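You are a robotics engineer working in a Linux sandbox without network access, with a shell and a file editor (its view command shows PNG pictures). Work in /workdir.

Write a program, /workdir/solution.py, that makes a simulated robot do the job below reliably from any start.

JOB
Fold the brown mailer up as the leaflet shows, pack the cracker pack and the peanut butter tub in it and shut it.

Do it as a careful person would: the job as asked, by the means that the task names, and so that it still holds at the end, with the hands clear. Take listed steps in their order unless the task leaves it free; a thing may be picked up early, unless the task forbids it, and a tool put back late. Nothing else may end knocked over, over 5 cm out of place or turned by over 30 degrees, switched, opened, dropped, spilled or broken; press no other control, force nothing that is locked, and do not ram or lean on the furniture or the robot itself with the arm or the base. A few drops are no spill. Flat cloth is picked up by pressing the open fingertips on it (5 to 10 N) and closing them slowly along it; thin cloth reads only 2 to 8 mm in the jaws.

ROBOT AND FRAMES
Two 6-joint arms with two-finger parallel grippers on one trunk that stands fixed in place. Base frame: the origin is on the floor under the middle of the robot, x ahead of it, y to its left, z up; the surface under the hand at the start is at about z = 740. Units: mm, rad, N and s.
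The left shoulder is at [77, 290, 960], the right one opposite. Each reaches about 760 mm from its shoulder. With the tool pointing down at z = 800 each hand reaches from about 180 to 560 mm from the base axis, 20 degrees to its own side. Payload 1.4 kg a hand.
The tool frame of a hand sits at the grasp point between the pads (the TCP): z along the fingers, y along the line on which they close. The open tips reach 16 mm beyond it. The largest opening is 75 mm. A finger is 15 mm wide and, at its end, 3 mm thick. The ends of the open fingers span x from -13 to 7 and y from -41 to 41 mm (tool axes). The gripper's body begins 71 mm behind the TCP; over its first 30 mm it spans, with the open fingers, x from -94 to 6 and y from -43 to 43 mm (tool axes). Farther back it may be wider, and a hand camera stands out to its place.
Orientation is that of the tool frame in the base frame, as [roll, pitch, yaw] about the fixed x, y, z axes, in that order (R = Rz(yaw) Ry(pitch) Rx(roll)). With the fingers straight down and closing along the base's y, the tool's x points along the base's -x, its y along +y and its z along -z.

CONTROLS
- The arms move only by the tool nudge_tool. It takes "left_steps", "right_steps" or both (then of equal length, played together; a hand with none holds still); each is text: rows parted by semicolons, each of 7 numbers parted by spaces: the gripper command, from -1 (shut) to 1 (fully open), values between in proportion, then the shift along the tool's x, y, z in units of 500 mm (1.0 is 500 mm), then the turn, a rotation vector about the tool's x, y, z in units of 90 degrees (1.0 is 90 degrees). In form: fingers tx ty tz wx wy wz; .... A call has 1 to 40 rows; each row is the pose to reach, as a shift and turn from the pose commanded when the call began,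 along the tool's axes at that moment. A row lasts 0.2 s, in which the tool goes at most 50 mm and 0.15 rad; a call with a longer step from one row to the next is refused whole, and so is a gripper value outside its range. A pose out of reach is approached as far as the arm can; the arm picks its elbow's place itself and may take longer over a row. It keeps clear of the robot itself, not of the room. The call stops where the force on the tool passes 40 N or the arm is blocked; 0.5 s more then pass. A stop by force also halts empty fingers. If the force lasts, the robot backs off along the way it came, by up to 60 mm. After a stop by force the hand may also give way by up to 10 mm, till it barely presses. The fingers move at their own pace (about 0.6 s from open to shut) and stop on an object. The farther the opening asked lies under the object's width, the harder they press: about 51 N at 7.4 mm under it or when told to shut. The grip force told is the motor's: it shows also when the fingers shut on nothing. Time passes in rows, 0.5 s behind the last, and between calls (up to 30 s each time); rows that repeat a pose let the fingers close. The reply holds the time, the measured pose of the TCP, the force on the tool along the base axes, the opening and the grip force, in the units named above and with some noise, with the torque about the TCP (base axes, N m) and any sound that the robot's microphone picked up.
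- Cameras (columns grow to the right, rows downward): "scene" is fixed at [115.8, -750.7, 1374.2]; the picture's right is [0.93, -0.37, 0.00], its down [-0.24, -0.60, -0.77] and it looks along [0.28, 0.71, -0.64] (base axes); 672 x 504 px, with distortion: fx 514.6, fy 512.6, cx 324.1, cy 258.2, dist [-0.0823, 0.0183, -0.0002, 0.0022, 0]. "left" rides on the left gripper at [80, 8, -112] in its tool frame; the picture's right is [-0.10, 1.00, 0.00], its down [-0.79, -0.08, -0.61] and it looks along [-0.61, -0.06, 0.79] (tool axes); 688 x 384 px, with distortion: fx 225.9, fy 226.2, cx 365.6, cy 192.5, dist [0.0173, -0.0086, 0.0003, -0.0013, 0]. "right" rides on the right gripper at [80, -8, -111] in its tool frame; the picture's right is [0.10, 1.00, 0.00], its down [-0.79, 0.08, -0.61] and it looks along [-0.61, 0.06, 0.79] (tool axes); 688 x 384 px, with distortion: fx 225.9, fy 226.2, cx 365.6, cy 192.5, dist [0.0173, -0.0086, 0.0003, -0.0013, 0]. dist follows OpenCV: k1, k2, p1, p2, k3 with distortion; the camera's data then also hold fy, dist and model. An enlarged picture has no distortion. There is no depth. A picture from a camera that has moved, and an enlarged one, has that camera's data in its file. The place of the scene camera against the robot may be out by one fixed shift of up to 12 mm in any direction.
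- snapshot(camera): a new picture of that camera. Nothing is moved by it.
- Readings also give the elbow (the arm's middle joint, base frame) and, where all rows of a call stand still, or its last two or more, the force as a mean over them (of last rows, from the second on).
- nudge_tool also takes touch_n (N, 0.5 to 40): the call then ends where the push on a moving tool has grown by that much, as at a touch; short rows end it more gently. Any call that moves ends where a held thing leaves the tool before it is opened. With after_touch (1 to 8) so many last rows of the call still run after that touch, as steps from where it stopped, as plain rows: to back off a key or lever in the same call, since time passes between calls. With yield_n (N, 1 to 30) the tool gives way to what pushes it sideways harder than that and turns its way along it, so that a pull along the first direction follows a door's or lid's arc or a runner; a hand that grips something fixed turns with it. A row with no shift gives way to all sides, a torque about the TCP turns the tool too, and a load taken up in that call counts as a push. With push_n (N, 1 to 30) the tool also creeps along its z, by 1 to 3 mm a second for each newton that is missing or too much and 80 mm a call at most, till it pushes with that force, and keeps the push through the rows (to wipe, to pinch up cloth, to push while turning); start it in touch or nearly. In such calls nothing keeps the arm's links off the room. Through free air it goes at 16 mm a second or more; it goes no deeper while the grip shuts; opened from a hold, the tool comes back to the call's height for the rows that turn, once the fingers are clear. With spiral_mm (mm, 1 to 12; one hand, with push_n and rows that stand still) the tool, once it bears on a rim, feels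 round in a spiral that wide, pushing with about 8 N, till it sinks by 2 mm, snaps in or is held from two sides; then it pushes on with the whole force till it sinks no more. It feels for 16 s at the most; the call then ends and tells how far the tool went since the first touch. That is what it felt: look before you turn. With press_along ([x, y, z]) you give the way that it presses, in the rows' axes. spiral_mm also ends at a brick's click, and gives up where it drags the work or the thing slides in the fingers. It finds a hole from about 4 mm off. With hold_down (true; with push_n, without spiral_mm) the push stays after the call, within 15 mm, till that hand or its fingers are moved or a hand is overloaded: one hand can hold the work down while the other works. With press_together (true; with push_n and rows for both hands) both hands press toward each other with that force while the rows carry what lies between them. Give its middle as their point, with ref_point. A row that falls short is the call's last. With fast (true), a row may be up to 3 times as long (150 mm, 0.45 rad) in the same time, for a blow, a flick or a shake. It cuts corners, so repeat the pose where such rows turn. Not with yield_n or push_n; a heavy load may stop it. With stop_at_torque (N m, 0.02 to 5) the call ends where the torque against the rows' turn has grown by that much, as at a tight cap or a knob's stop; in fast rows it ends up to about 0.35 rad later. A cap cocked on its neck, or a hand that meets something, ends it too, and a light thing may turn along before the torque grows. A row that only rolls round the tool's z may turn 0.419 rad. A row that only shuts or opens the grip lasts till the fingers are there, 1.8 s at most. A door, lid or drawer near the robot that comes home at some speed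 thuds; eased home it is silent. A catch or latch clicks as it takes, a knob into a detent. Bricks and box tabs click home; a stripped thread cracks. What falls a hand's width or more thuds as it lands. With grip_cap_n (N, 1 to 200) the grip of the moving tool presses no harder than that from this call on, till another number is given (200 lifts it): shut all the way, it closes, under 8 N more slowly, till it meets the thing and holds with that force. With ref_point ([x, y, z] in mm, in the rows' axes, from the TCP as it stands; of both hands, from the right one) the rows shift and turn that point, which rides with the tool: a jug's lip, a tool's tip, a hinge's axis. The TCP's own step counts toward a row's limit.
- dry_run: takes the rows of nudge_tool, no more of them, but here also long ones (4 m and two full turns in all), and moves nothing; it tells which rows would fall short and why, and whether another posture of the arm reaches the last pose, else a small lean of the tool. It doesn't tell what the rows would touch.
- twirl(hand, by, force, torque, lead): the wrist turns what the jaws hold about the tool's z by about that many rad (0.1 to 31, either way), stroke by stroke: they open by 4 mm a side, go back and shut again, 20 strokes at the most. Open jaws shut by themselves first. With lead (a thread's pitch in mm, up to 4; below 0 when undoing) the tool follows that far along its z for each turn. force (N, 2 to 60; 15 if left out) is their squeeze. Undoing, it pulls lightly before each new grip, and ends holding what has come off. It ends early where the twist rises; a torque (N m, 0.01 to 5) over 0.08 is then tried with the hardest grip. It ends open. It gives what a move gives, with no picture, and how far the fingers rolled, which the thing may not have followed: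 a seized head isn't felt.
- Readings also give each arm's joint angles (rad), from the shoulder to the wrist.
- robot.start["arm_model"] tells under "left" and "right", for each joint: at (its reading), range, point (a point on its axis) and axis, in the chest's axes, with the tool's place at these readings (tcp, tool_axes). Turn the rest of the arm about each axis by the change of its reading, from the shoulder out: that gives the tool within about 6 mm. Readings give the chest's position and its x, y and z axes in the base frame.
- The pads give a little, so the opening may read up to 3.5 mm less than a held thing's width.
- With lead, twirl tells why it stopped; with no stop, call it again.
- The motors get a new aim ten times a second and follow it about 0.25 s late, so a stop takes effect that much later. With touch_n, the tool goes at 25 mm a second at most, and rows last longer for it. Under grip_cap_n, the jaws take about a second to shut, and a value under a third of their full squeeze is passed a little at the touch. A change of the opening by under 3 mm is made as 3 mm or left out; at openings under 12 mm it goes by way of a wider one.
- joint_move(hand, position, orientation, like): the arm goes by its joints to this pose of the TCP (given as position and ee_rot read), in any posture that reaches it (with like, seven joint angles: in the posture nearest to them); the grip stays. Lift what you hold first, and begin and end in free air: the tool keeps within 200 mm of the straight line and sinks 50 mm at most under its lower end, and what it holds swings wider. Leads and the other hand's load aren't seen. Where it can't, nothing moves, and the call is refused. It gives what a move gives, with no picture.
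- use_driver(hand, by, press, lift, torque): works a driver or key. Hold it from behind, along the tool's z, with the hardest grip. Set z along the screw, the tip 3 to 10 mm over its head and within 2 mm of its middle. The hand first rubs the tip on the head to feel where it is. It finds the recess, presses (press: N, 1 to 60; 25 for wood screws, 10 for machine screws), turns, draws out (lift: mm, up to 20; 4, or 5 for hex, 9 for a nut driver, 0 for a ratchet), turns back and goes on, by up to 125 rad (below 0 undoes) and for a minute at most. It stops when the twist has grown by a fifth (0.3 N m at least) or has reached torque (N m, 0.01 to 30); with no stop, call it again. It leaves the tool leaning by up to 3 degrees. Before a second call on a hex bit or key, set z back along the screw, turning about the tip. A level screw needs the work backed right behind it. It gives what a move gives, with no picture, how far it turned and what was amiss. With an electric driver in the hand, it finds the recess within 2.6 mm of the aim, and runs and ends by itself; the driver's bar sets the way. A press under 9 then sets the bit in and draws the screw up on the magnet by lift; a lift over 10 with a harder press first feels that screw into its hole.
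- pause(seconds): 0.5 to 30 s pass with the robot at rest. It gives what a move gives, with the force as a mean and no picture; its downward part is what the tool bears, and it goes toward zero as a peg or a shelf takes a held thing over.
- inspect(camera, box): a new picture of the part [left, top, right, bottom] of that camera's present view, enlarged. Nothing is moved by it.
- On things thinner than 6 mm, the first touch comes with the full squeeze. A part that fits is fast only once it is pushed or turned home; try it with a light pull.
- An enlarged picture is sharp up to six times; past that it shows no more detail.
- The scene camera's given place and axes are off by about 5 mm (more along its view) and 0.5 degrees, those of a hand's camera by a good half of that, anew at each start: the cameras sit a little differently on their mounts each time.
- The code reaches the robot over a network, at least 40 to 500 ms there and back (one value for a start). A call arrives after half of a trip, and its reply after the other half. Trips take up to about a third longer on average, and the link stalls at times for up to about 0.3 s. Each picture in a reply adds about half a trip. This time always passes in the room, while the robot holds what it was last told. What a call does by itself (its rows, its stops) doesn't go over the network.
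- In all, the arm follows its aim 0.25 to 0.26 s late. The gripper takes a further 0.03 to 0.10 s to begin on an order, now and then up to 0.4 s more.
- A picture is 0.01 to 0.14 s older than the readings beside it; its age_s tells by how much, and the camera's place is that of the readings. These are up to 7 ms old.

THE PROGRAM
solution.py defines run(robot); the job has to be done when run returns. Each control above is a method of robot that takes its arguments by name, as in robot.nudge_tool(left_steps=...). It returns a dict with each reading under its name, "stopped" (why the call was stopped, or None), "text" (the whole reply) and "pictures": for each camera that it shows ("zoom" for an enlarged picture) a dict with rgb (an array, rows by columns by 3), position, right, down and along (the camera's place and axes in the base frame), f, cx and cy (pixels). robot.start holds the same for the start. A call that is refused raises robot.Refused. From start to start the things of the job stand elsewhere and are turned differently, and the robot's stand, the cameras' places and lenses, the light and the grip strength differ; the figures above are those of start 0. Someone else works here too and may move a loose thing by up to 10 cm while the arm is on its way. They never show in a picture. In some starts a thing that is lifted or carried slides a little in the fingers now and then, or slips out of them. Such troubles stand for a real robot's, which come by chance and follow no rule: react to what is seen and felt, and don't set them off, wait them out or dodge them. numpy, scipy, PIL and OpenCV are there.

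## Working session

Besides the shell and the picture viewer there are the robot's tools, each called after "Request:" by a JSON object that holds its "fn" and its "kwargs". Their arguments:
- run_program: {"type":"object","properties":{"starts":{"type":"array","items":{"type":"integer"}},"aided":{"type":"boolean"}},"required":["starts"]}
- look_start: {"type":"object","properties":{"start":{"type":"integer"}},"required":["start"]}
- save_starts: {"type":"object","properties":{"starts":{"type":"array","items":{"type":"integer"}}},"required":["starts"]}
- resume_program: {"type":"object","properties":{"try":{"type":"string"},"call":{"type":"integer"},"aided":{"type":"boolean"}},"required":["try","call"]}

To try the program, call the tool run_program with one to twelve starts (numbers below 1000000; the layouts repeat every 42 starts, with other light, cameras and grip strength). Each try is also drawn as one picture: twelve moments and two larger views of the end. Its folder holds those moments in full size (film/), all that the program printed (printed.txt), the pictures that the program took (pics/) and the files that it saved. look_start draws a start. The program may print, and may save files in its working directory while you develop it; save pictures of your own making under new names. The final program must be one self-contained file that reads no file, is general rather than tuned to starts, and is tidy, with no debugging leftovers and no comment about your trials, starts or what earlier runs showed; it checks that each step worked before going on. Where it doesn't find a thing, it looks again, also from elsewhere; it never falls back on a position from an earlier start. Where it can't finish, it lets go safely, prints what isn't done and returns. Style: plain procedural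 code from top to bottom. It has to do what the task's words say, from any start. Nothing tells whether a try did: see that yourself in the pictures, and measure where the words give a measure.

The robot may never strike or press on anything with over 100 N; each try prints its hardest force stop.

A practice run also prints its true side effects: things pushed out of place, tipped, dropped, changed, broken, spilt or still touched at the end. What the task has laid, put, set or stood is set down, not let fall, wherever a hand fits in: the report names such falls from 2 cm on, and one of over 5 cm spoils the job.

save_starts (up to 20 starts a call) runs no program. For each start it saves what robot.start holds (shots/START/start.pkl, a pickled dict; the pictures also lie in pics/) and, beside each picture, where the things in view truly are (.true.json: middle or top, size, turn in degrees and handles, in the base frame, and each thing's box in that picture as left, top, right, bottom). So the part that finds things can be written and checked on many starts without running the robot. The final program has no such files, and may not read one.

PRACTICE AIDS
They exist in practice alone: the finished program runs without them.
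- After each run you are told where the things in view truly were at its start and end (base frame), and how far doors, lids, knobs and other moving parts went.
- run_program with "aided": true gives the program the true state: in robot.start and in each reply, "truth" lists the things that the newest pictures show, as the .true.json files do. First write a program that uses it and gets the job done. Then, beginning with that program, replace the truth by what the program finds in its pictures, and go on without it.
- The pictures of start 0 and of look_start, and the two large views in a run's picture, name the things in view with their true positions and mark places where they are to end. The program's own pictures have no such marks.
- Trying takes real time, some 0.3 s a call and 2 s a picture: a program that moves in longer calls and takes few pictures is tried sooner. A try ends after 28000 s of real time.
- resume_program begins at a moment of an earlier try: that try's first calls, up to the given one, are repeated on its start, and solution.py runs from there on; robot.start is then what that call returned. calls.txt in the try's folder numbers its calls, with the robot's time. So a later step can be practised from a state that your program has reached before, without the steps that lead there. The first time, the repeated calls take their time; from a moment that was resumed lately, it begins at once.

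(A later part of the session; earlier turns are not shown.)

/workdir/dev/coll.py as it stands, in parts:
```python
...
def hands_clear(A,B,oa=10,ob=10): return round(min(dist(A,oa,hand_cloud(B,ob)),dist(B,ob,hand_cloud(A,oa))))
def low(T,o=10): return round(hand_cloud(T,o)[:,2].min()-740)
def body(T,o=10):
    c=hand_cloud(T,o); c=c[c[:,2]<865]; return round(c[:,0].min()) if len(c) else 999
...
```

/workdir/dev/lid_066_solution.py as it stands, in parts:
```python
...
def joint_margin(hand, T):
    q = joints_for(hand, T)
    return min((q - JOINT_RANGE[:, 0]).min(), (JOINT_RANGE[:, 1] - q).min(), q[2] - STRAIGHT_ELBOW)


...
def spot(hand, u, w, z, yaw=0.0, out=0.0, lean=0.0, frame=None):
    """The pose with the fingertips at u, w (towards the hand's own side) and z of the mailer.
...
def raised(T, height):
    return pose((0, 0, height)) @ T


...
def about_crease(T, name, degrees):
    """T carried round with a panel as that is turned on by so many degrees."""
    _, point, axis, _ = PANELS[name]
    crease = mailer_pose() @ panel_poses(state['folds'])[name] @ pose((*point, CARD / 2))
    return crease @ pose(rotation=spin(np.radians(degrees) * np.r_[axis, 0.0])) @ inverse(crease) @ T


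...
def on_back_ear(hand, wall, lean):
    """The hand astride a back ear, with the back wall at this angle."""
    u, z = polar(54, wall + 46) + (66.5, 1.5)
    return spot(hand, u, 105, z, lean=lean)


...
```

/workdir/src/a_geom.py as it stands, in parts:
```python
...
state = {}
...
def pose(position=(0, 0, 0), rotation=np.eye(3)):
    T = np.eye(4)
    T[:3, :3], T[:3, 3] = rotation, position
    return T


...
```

View /tmp/a.png

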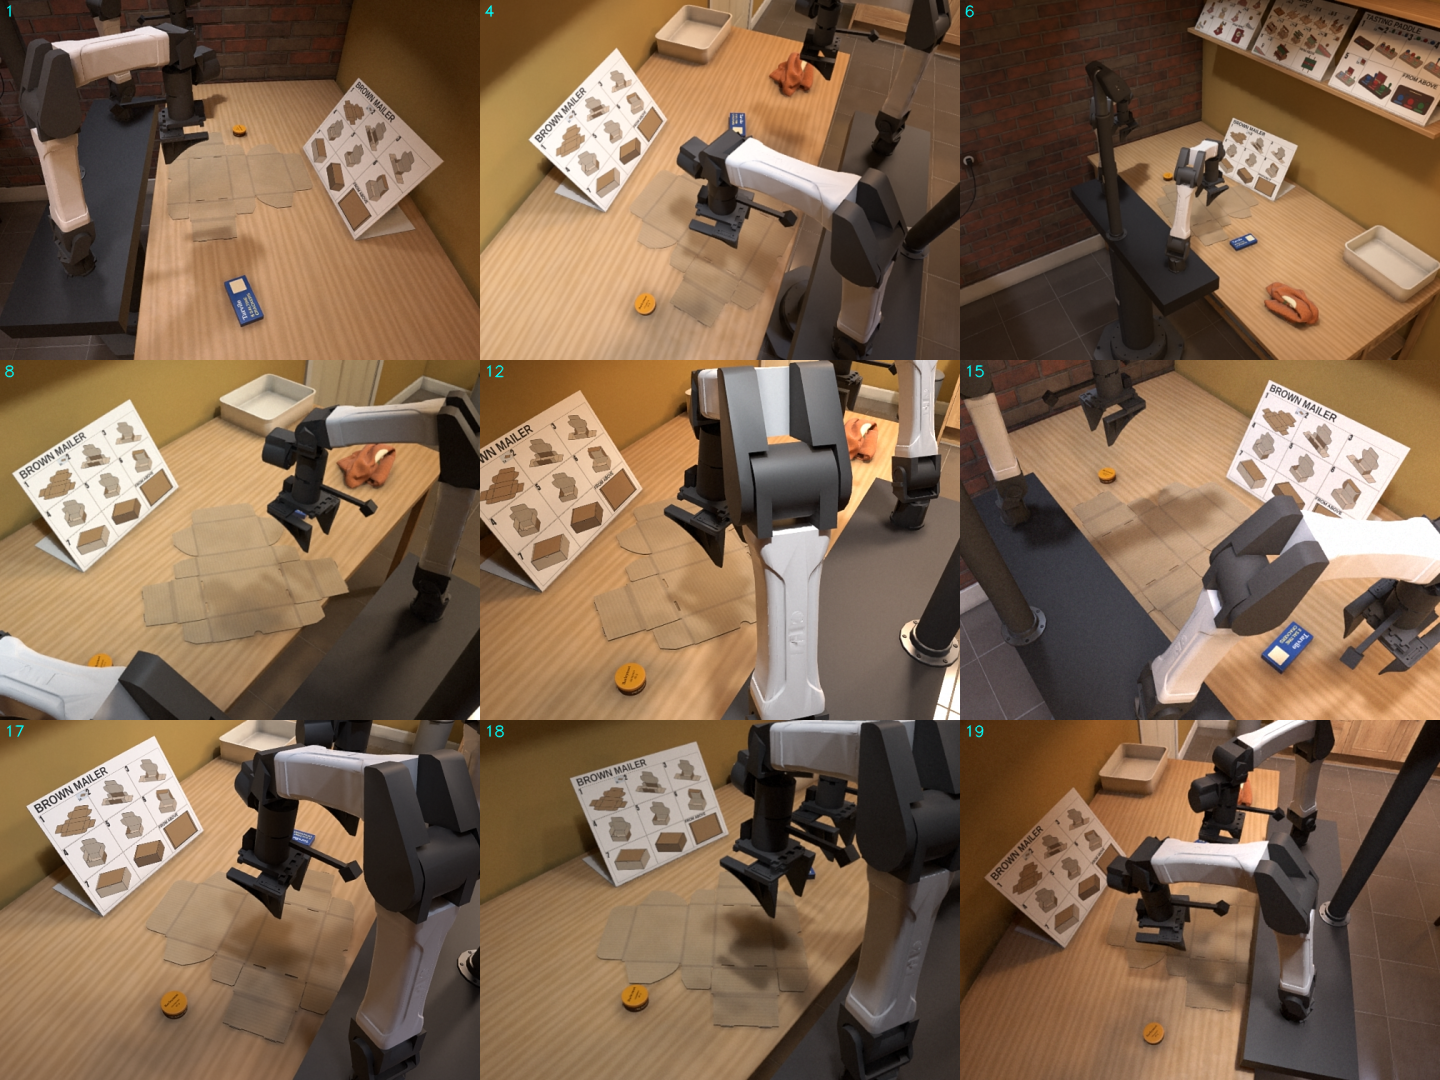

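```bash
cd /workdir; cat > /tmp/r.py <<'E'
import sys; sys.path.insert(0,'/workdir/dev')
from coll import *
print('margin by yaw at table level, right hand')
for x,y in ((374,-379),(528,-313),(516,-529),(600,-330),(590,-560),(480,-240),(400,-390),(300,-390),(531,-210),(520,-410)):
    F=pose((x,y,740))
    print((x,y),' '.join('%5.2f'%joint_margin('right',spot('right',0,0,4,yaw,frame=F)) for yaw in range(-60,181,30)),'| z110',' '.join('%5.2f'%joint_margin('right',spot('right',0,0,110,yaw,frame=F)) for yaw in range(-30,151,60)))
for X in (284,330,370):
    state['x'][66]=X; h='right'
    A=spot(h,95,135,1.5,0,2.2)
    print(X,'ear prise',[round(joint_margin(h,about_crease(A,'right back ear',a)),2) for a in (0,25,50)],[round(joint_margin(h,raised(A,z)),2) for z in (60,90,110)],
      'push',[round(joint_margin(h,spot(h,95,w,z,0,15)),2) for w,z in ((140,95),(140,10),(90,50),(45,5),(100,100))],'hold',[round(joint_margin('left',spot('left',95,18,z,10,22)),2) for z in (3,80)],
      'take',[round(joint_margin(h,raised(on_back_ear(h,0,-10),z)),2) for z in (0,50)],
      hands_clear(spot(h,95,44,5,0,15),spot('left',95,18,3,10,22),32,0))
E
python3 /tmp/r.py; cat runs/014_start16/printed.txt | head -20
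```

```text
margin by yaw at table level, right hand
(374, -379)  0.97  0.95  0.95  0.97  0.88  0.37 -0.18 -0.77 -0.80 | z110  0.59  0.60  0.37 -0.77
(528, -313)  0.54  0.47  0.42  0.48  0.55  0.55  0.01 -0.54 -1.05 | z110  0.11  0.12  0.32 -0.54
(516, -529) -0.07 -0.07 -0.07 -0.07  0.35  0.10 -0.45 -1.02 -0.58 | z110 -0.07 -0.07  0.10 -1.02
(600, -330) -0.07 -0.07 -0.07 -0.07 -0.07 -0.07 -0.02 -0.58 -1.02 | z110 -0.07 -0.07 -0.07 -0.58
(590, -560) -0.07 -0.07 -0.07 -0.07 -0.07 -0.07 -0.45 -1.01 -0.59 | z110 -0.07 -0.07 -0.07 -1.01
(480, -240)  0.74  0.68  0.65  0.66  0.70  0.72  0.20 -0.35 -0.93 | z110  0.36  0.34  0.44 -0.35
(400, -390)  0.90  0.88  0.88  0.90  0.86  0.35 -0.20 -0.78 -0.79 | z110  0.53  0.55  0.35 -0.78
(300, -390)  0.78  0.82  0.81  0.76  0.68  0.29 -0.28 -0.89 -0.66 | z110  0.67  0.68  0.29 -0.89
(531, -210)  0.53  0.39  0.27  0.29  0.44  0.55  0.24 -0.31 -0.88 | z110  0.03 -0.07  0.22 -0.31
(520, -410)  0.49  0.38  0.37  0.48  0.56  0.34 -0.20 -0.77 -0.83 | z110 -0.01  0.12  0.33 -0.77
284 ear prise [np.float64(0.9), np.float64(0.5), np.float64(-0.13)] [np.float64(0.71), np.float64(0.61), np.float64(0.54)] push [np.float64(0.73), np.float64(1.01), np.float64(0.88), np.float64(0.99), np.float64(0.71)] hold [np.float64(1.09), np.float64(0.85)] take [np.float64(0.46), np.float64(0.31)] 12
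330 ear prise [np.float64(0.78), np.float64(0.37), np.float64(-0.29)] [np.float64(0.6), np.float64(0.51), np.float64(0.44)] push [np.float64(0.62), np.float64(0.88), np.float64(0.76), np.float64(0.85), np.float64(0.6)] hold [np.float64(0.94), np.float64(0.72)] take [np.float64(0.28), np.float64(0.12)] 12
370 ear prise [np.float64(0.64), np.float64(0.19), np.float64(-0.27)] [np.float64(0.48), np.float64(0.38), np.float64(0.31)] push [np.float64(0.5), np.float64(0.75), np.float64(0.62), np.float64(0.69), np.float64(0.47)] hold [np.float64(0.69), np.float64(0.57)] take [np.float64(-0.07), np.float64(-0.11)] 12
  look 2 left ok sup 0.43 surp 1 est-true [-1.9 -2.9  1.7] 
  look 2 left ok sup 0.43 surp 0 est-true [-2.  -2.7  1.8] 
  look 3 right ok sup 0.40 surp 0 est-true [ 0.1 -0.9  2.2] 
  look 5 left ok sup 0.56 surp 10 est-true [-3.2  1.9  0.9] 
  look 6 right ok sup 0.62 surp 1 est-true [-3.8  0.8  0.8] 
slid c11 box [330. -44. -13.]  
[331.5 -39.6   0.2]
  look 13 left ok sup 0.67 surp 23 est-true [-1.1  1.6  2. ] 
  look 14 right ok sup 0.63 surp 9 est-true [-6.3  3.5  0.8] 
  look 16 left ok sup 0.52 surp 3 est-true [-4.5  2.6  0.7] 
  look 17 right ok sup 0.51 surp 1 est-true [-4.8  2.5  0.7] 
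slid c22 box [332. -42.  -7.]  
[328.4 -39.1  -0.2]
  look 24 left ok sup 0.64 surp 6 est-true [-2.9  4.9  1.1] 
  look 25 right ok sup 0.66 surp 6 est-true [-4.3  4.   0.8] 
MARK flat call 25 t=35
held c28 box [332. -42.  -7.]   l[-50.   92.9   2.4]
scoop c30 box [334. -41.  -6.]   r[104.1 154.2  18.4]
under c31 box [334. -41.  -6.]   r[107.3 121.6   7.1]
under2 c32 box [334. -41.  -6.]   r[112.7  90.4   7.8]
```

```bash
cd /workdir; cat > /tmp/r.py <<'E'
import sys; sys.path.insert(0,'/workdir/dev')
from coll import *
m=lambda h,T: '%5.2f'%joint_margin(h,T)
h='right'
for X in (284,330,370,408):
    state['x'][66]=X; state['folds']={}
    for lean in (10,20,30):
        A=spot(h,92,135,1.5,0,2.2,lean)
        print(X,lean,'prise',*[m(h,about_crease(A,'right back ear',a)) for a in (0,25,40,50)],'low',low(about_crease(A,'right back ear',50),60),'push',*[m(h,spot(h,95,w,z,0,10,lean)) for w,z in ((140,95),(45,5),(100,100))],'hold',*[m('left',spot('left',95,40,z,0,15,lean)) for z in (3,80)],
        hands_clear(spot(h,95,44,5,0,10,lean),spot('left',95,40,3,0,15,lean),32,0))
print('take: rows X, wall; cols lean -30..70')
for X in (284,320,350,378,408):
    state['x'][66]=X
    for wall in (0,25,45,60,86):
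        print(X,'%2d'%wall,*[m(h,on_back_ear(h,wall,l))+('*' if body(on_back_ear(h,wall,l))<185 else ' ') for l in range(-30,71,10)],'| up35',*[m(h,raised(on_back_ear(h,wall,l),35)) for l in (-20,-10,0,10,20)])
E
python3 /tmp/r.py
```

```text
284 10 prise  1.06  0.73  0.40  0.14 low -1 push  0.91  1.15  0.88 hold  1.17  0.99 30
284 20 prise  0.87  0.96  0.64  0.37 low -1 push  0.92  1.03  1.01 hold  0.98  1.06 27
284 30 prise  0.69  0.91  0.72  0.61 low -2 push  0.73  0.87  0.83 hold  0.82  0.89 24
330 10 prise  1.06  0.65  0.31  0.00 low -1 push  0.84  1.05  0.80 hold  1.13  0.90 30
330 20 prise  1.06  0.92  0.60  0.33 low -1 push  1.09  1.22  1.05 hold  1.17  1.15 27
330 30 prise  0.87  0.93  0.72  0.60 low -2 push  0.91  1.04  1.00 hold  0.99  1.06 24
370 10 prise  0.95  0.55  0.17 -0.15 low -1 push  0.75  0.93  0.71 hold  0.99  0.79 30
370 20 prise  1.24  0.85  0.53  0.25 low -1 push  1.03  1.19  0.98 hold  1.24  1.07 27
370 30 prise  1.04  0.94  0.72  0.59 low -2 push  1.08  1.21  1.16 hold  1.16  1.22 24
408 10 prise  0.84  0.40 -0.07 -0.12 low -1 push  0.64  0.66  0.59 hold  0.73  0.62 30
408 20 prise  1.15  0.77  0.43 -0.07 low -1 push  0.95  0.98  0.90 hold  1.03  0.95 27
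408 30 prise  1.22  0.96  0.73  0.59 low -2 push  1.24  1.22  1.19 hold  1.25  1.20 24
take: rows X, wall; cols lean -30..70
284  0 -0.17   0.19   0.46   0.70   0.94   1.05   0.87   0.71   0.56   0.45   0.28  | up35  0.09  0.35  0.59  0.82  1.05
284 25 -0.04   0.24   0.48   0.71   0.93   0.99   0.82   0.66   0.51*  0.40*  0.32  | up35  0.14  0.37  0.59  0.81  1.02
284 45  0.05   0.30   0.52   0.74   0.95   0.93   0.76   0.61*  0.47*  0.36*  0.28* | up35  0.19  0.41  0.62  0.82  0.99
284 60  0.12   0.35   0.56   0.77   0.97   0.87   0.71*  0.57*  0.44*  0.33*  0.26* | up35  0.24  0.45  0.65  0.84  0.93
284 86  0.23   0.44   0.65   0.85   0.95   0.79*  0.64*  0.50*  0.39*  0.29*  0.24* | up35  0.34  0.53  0.72  0.90  0.84
320  0 -0.26  -0.05   0.32   0.61   0.87   1.12   1.00   0.83   0.67   0.55   0.31  | up35 -0.19  0.22  0.50  0.76  1.00
320 25 -0.28   0.07   0.37   0.62   0.87   1.11   0.94   0.77   0.62   0.49   0.35  | up35 -0.04  0.26  0.51  0.75  0.99
320 45 -0.18   0.16   0.42   0.66   0.89   1.06   0.88   0.71   0.56   0.44   0.36  | up35  0.05  0.31  0.55  0.77  0.99
320 60 -0.06   0.22   0.47   0.70   0.92   1.00   0.83   0.67   0.52   0.41   0.33  | up35  0.12  0.36  0.58  0.80  1.01
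320 86  0.08   0.33   0.56   0.78   0.99   0.91   0.74*  0.59*  0.46*  0.36*  0.29* | up35  0.23  0.45  0.66  0.87  0.96
350  0 -0.26  -0.14   0.16   0.51   0.80   1.07   1.13   0.94   0.78   0.65   0.36  | up35 -0.20  0.03  0.40  0.69  0.96
350 25 -0.28  -0.16   0.24   0.54   0.81   1.07   1.06   0.87   0.71   0.58   0.38  | up35 -0.23  0.13  0.43  0.69  0.95
350 45 -0.29  -0.02   0.31   0.59   0.84   1.09   0.99   0.81   0.65   0.53   0.37  | up35 -0.14  0.21  0.47  0.72  0.96
350 60 -0.28   0.08   0.37   0.63   0.87   1.11   0.93   0.76   0.61   0.49   0.35  | up35 -0.03  0.27  0.52  0.75  0.99
350 86 -0.10   0.22   0.48   0.72   0.95   1.02   0.84   0.68   0.54   0.43   0.28  | up35  0.12  0.37  0.60  0.83  1.05
378  0 -0.26  -0.14  -0.07   0.38   0.72   1.01   1.25   1.05   0.88   0.75   0.41  | up35 -0.20 -0.08  0.27  0.61  0.90
378 25 -0.28  -0.16   0.04   0.44   0.74   1.02   1.18   0.98   0.81   0.68   0.42  | up35 -0.22 -0.11  0.33  0.63  0.90
378 45 -0.29  -0.17   0.18   0.50   0.78   1.04   1.10   0.91   0.75   0.61   0.40  | up35 -0.23  0.06  0.39  0.66  0.92
378 60 -0.28  -0.17   0.26   0.55   0.81   1.07   1.04   0.86   0.70   0.57   0.38  | up35 -0.23  0.15  0.44  0.70  0.95
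378 86 -0.26   0.07   0.38   0.65   0.90   1.14   0.95   0.77   0.62   0.51   0.30  | up35 -0.03  0.28  0.54  0.78  1.02
408  0 -0.26  -0.13  -0.07  -0.07   0.59   0.94   1.20   1.18   1.00   0.84   0.47  | up35 -0.19 -0.07 -0.07  0.50  0.83
408 25 -0.28  -0.16  -0.07   0.29   0.65   0.95   1.24   1.10   0.92   0.78   0.47  | up35 -0.22 -0.10  0.15  0.54  0.84
408 45 -0.28  -0.16  -0.07   0.38   0.70   0.98   1.23   1.03   0.86   0.72   0.45  | up35 -0.23 -0.11  0.26  0.59  0.87
408 60 -0.28  -0.16   0.07   0.45   0.74   1.02   1.17   0.97   0.80   0.67   0.42  | up35 -0.23 -0.11  0.34  0.63  0.90
408 86 -0.26  -0.14   0.25   0.56   0.83   1.10   1.06   0.88   0.72   0.60   0.34  | up35 -0.21  0.14  0.45  0.72  0.98
```

```bash
cd /workdir; cut -c1-230 runs/057_start16/printed.txt | head -16; echo; cut -c1-230 runs/061_start16/printed.txt | head -34; grep -n -A3 "^def g(" runs/061_start16/solution.py; grep -h -B8 -A2 click runs/061_start16/texts.txt | cut -c1-250 | head -30; cut -c1-200 runs/059_start16/printed.txt | head -32
```

```text
A89.9 B72.2 C100.8 tab w 93.31 z 3.04
20 9.1 A89.9 B70.6 C109.4 tab w 101.89 z 2.87 16.1
10 9.1 A89.9 B70.7 C109.4 tab w 102.01 z 2.86 11.1
5 9.1 A89.9 B70.7 C109.4 tab w 102.01 z 2.86 6.3
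8 F~86 B=86 L~-6 lfe=92 lbe=92 rfe=90 rbe=90 ro=90 rt=76 ri=105 [  9.9 101.4  27.2] [-0.7  0.1 -6.3] 9.1 6.3 [365. -50.  -3.]
A89.8 B75.6 C104.6 tab w 101.96 z 2.31
  SOUND call 176 heard: click, click
14 F~86 B=86 L~-6 lfe=92 lbe=92 rfe=90 rbe=90 ro=90 rt=80 ri=100 [  7.6 102.7  23.2] [ -1.3   0.1 -10.8] 9.5 7.0 [365. -50.  -3.]
A89.7 B80.2 C100.1 tab w 101.97 z 1.79
20 F~86 B=86 L~-6 lfe=92 lbe=92 rfe=90 rbe=90 ro=90 rt=80 ri=100 [  4.1 102.3  17.1] [ -3.4   1.  -11. ] 9.5 6.8 [365. -50.  -3.]
A89.7 B80.3 C100.0 tab w 101.96 z 1.78
A89.7 B80.3 C99.0 tab w 100.74 z 1.76
MARK sunk call 180 t=330
3 F~86 B=86 L~-6 lfe=92 lbe=92 rfe=90 rbe=90 ro=90 rt=80 ri=99 [ -3.9 102.4  74.6] [ 1.4 -0.3 -6.3] 0.0 42.3 [365. -50.  -3.]
A89.7 B80.3 C99.0 tab w 100.74 z 1.76
8 F~86 B=86 L~-6 lfe=92 lbe=92 rfe=90 rbe=90 ro=90 rt=80 ri=99 [ -4.4 102.6  74.1] [ 0.9 -0.2 -9.8] 0.0 42.2 [365. -50.  -3.]

!!! RESUMED AT 403.1 MARK AT 378.4
14 200 5 -> 13.7 0.3 t 404.9 A89.8 B69.6 C107.8 tab w 98.76 z 3.00
  STOP call 224 stopped in row 3 (left hand): the held thing left the tool; the commanded pose is now the measured one
9 None 5 -> 10.6 3.8 t 406.5 A89.9 B69.3 C109.6 tab w 100.60 z 3.00
14 200 5 -> 14.1 0.0 t 408.2 A89.9 B69.4 C109.4 tab w 100.47 z 2.99
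8.5 None 5 -> 9.1 5.6 t 410.0 A90.0 B70.2 C109.9 tab w 102.02 z 2.90
14 200 5 -> 14.4 0.0 t 411.6 A89.9 B69.4 C109.4 tab w 100.47 z 2.99
8 None 5 -> 8.7 33.6 t 413.2 A90.2 B70.2 C109.9 tab w 102.02 z 2.87
14 200 5 -> 13.7 0.1 t 414.9 A89.9 B69.4 C109.4 tab w 100.47 z 2.99
7 None 5 -> 8.7 34.7 t 416.7 A90.2 B70.6 C109.5 tab w 102.00 z 2.83
14 200 5 -> 13.7 0.0 t 418.4 A89.8 B69.5 C108.2 tab w 99.13 z 3.00
6 None 5 -> 8.7 19.3 t 420.2 A90.2 B69.9 C110.2 tab w 102.03 z 2.91
14 200 5 -> 14.1 0.2 t 422.0 A89.9 B69.4 C109.4 tab w 100.47 z 2.99
5 None 5 -> 8.7 36.0 t 423.7 A90.2 B69.6 C110.5 tab w 102.04 z 2.94
14 None 5 -> 13.7 0.1 t 425.7 A89.9 B69.4 C109.5 tab w 100.60 z 2.99
7.5 None 5 -> 9.1 10.4 t 427.5 A90.1 B69.8 C110.2 tab w 101.92 z 2.93
8 F=87 B=86 L~-2 lfe=90 lbe=90 lo=90 lt=71 li=109 rfe=90 rbe=90 ro=90 rt=82 ri=98 [  4.9 103.8  15.9] [-0.2  0.1 -6.8] 9.1 10.5 [367. -52.  -3.]
A90.0 B70.8 C109.3 tab w 102.00 z 2.83
14 F=87 B=86 L~-2 lfe=90 lbe=90 lo=90 lt=78 li=102 rfe=90 rbe=90 ro=90 rt=82 ri=98 [  3.  103.4  13.6] [ -0.5   0.4 -11.3] 9.1 10.3 [367. -52.  -3.]
A90.0 B78.2 C102.0 tab w 101.89 z 1.99
  SOUND call 239 heard: click, click
20 F=88 B=88 L~-2 lfe=90 lbe=90 lo=90 lt=80 li=100 rfe=90 rbe=90 ro=90 rt=82 ri=98 [  1.6 104.4   8.9] [ -1.1   0.6 -15.5] 9.1 10.9 [367. -52.  -3.]
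A90.3 B80.0 C100.3 tab w 101.97 z 1.73
25 F=88 B=88 L~-2 lfe=90 lbe=90 lo=90 lt=80 li=100 rfe=90 rbe=90 ro=90 rt=82 ri=98 [ -0.3 104.6   4.2] [ -2.4   1.3 -16.5] 9.1 10.3 [367. -52.  -3.]
A90.2 B80.0 C100.3 tab w 101.97 z 1.75
A89.7 B80.0 C99.3 tab w 100.75 z 1.80
A89.7 B80.0 C99.3 tab w 100.75 z 1.80
  look 250 right ok sup 0.49 surp 6 est-true [-22.   -0.3  -2. ] B=88(89) L=0(-1) F=77(89)
MARK tray call 250 t=450
PEEK  c251 box [389. -45.   5.]  F~89 B~89 lfe=90 lbe~90 lo=90 lt=80 li=99 rfe=90 rbe=90 ro=90 rt=81 ri=98
1172:def g(o,n=None,rows=5):
1173-    kw={} if n is None else {'grip_cap_n':n}
1174-    r=state['reply']=state['robot'].nudge_tool(left_steps='; '.join(['%.4f 0 0 0 0 0 0'%(o/37.5-1)]*rows),**kw)
1175-    state['opening']['left']=o
right_wrist_torque: [0.03, -0.08, 0.0]
right_opening: 8.7
right_grip_force: 55.1
right_joint angles: [0.48, 0.377, 0.0, 2.243, 0.187, 1.756, 0.468]
right_elbow: [164.0, -246.1, 1205.2]
left joints allow a turn about the tool's z of: [2.793, -1.396]
chest position: [-0.0, -0.2, 960.0]
chest axes: [[1.0, 0.0, 0.0001], [0.0, 1.0, 0.0001], [-0.0001, -0.0001, 1.0]]
heard: click, click
#240 nudge_tool
time: 435.6
up F~88 B~86 L=-2 lfe=92 lbe=92 lo=90 lt=11 li=8 rfe=90 rbe=90 ro=90 rt=82 ri=98 [ 12.5 101.7  99.7] [ 0.2 -2.6 -1.3] 74.9 0.0 [365. -50.  -3.]
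broken c205 F=88 B=86 L~-2 lfe=92 lbe=91 lo=90 lt=99 li=17 rfe=90 rbe=90 ro=90 rt=82 ri=98 t0 tip [-8.2 45.5 78.1] F [-1.5  0.5 -5.7]
rel F=88 B=86 L=-2 lfe~92 lbe~91 lo~90 lt=53 li=4 rfe=90 rbe=90 ro=90 rt=82 ri=98 [  6.5 180.3 156.9] [-0.4  0.6  1.1] 74.9 0.0 [365. -50.  -3.]
MARK broken call 206 t=378
(150, 100) F~88 B~86 L~-2 lfe=90 lbe=89 lo=50 lt=52 li=4 rfe=90 rbe=90 ro=90 rt=82 ri=98 [  8.5 150.7 102.2] [ 0.7 -1.2 -1.5] 59.7 0.1 [365. -50.  -3.]
      A49.7 B52.5 C4.5 tab w 131.40 z 127.29
(110, 110) F~88 B~86 L~-2 lfe=90 lbe=89 lo=66 lt=55 li=4 rfe=90 rbe=90 ro=90 rt=82 ri=98 [  6.6 112.4 109.2] [ 0.3 -0.9 -0.5] 69.9 0.1 [365. -50.  -3.]
      A66.3 B54.8 C4.5 tab w 91.83 z 126.47
(75, 108) F~88 B~86 L~-2 lfe=90 lbe=89 lo=79 lt=63 li=5 rfe=90 rbe=90 ro=90 rt=82 ri=98 [  5.   81.  103.2] [ 0.8 -1.8 -2.3] 73.0 0.0 [365. -50.  -3.]
      A78.7 B63.1 C5.1 tab w 57.92 z 110.28
(54, 94) F~88 B~86 L~-2 lfe=90 lbe=89 lo=88 lt=74 li=7 rfe=90 rbe=90 ro=90 rt=82 ri=98 [ 4.6 61.3 87.5] [ 0.7 -1.5 -2.7] 73.0 0.0 [365. -50.  -3.]
      A88.2 B73.6 C6.6 tab w 35.54 z 85.18
(46, 76) F=88 B~86 L~-2 lfe=90 lbe=90 lo=90 lt=88 li=9 rfe=90 rbe=90 ro=90 rt=82 ri=98 [ 4.5 53.5 70.1] [ 1.  -1.5 -3.6] 73.0 0.0 [365. -50.  -3.]
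      A90.3 B87.8 C8.8 tab w 31.75 z 60.84
(47, 55) F=88 B=86 L~-2 lfe=90 lbe=90 lo=90 lt=98 li=16 rfe=90 rbe=90 ro=90 rt=82 ri=98 [ 4.3 51.8 51.7] [ 0.2 -0.1 -2.7] 69.9 0.3 [365. -50.  -3.]
      A89.6 B98.5 C16.2 tab w 38.34 z 39.41
(55, 37) F=88 B=86 L~-2 lfe=90 lbe=90 lo=90 lt=99 li=30 rfe=90 rbe=90 ro=90 rt=82 ri=98 [ 5.2 53.7 36. ] [-0.4  1.4 -0.6] 60.0 0.3 [365. -50.  -3.]
      A89.6 B98.7 C30.2 tab w 47.35 z 24.83
(66, 24) F=88 B=86 L~-2 lfe=90 lbe=90 lo=90 lt=98 li=45 rfe=90 rbe=90 ro=90 rt=82 ri=98 [ 6.2 64.  23.2] [-0.2  0.9 -1.4] 48.3 0.6 [365. -50.  -3.]
      A89.6 B98.5 C45.1 tab w 60.18 z 12.67
(75, 17) F=88 B=86 L~-2 lfe=90 lbe=90 lo=90 lt=98 li=56 rfe=90 rbe=90 ro=90 rt=82 ri=98 [ 5.7 73.5 16.7] [ 0.1  0.6 -2.2] 38.0 0.9 [365. -50.  -3.]
      A89.5 B98.4 C55.8 tab w 71.20 z 6.23
  STOP call 217 stopped in row 2 (left hand): the held thing left the tool; the commanded pose is now the measured one
(84, 16) F=88 B=86 L~-2 lfe=90 lbe=90 lo=89 lt=83 li=80 rfe=90 rbe=90 ro=90 rt=82 ri=98 [ 6.  82.4 16.8] [-0.  0.  0.] 27.7 0.7 [366. -51.  -3.]
      A88.9 B83.0 C80.5 tab w 81.76 z 4.36
(92, 17) F=88 B~86 L~-2 lfe=90 lbe=90 lo=90 lt=76 li=94 rfe=90 rbe=90 ro=90 rt=82 ri=98 [ 7.6 91.2 18.4] [ 0.7 -0.2  0.6] 19.4 8.8 [366. -51.  -3.]
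      A90.0 B76.0 C93.9 tab w 89.44 z 3.07
in F=88 B~86 L~-2 lfe=90 lbe=90 lo=90 lt=76 li=94 rfe=90 rbe=90 ro=90 rt=82 ri=98 [ 7.6 91.2 18.4] [ 0.7 -0.2  0.6] 19.4 8.8 [366. -51.  -3.]
A90.0 B76.0 C93.9 tab w 89.44 z 3.07
  STOP call 220 stopped in row 3 (left hand): the held thing left the tool; the commanded pose is now the measured one
A90.2 B69.0 C111.0 tab w 101.95 z 3.01 8.7
A90.3 B69.0 C111.0 tab w 101.94 z 3.00 8.7
```

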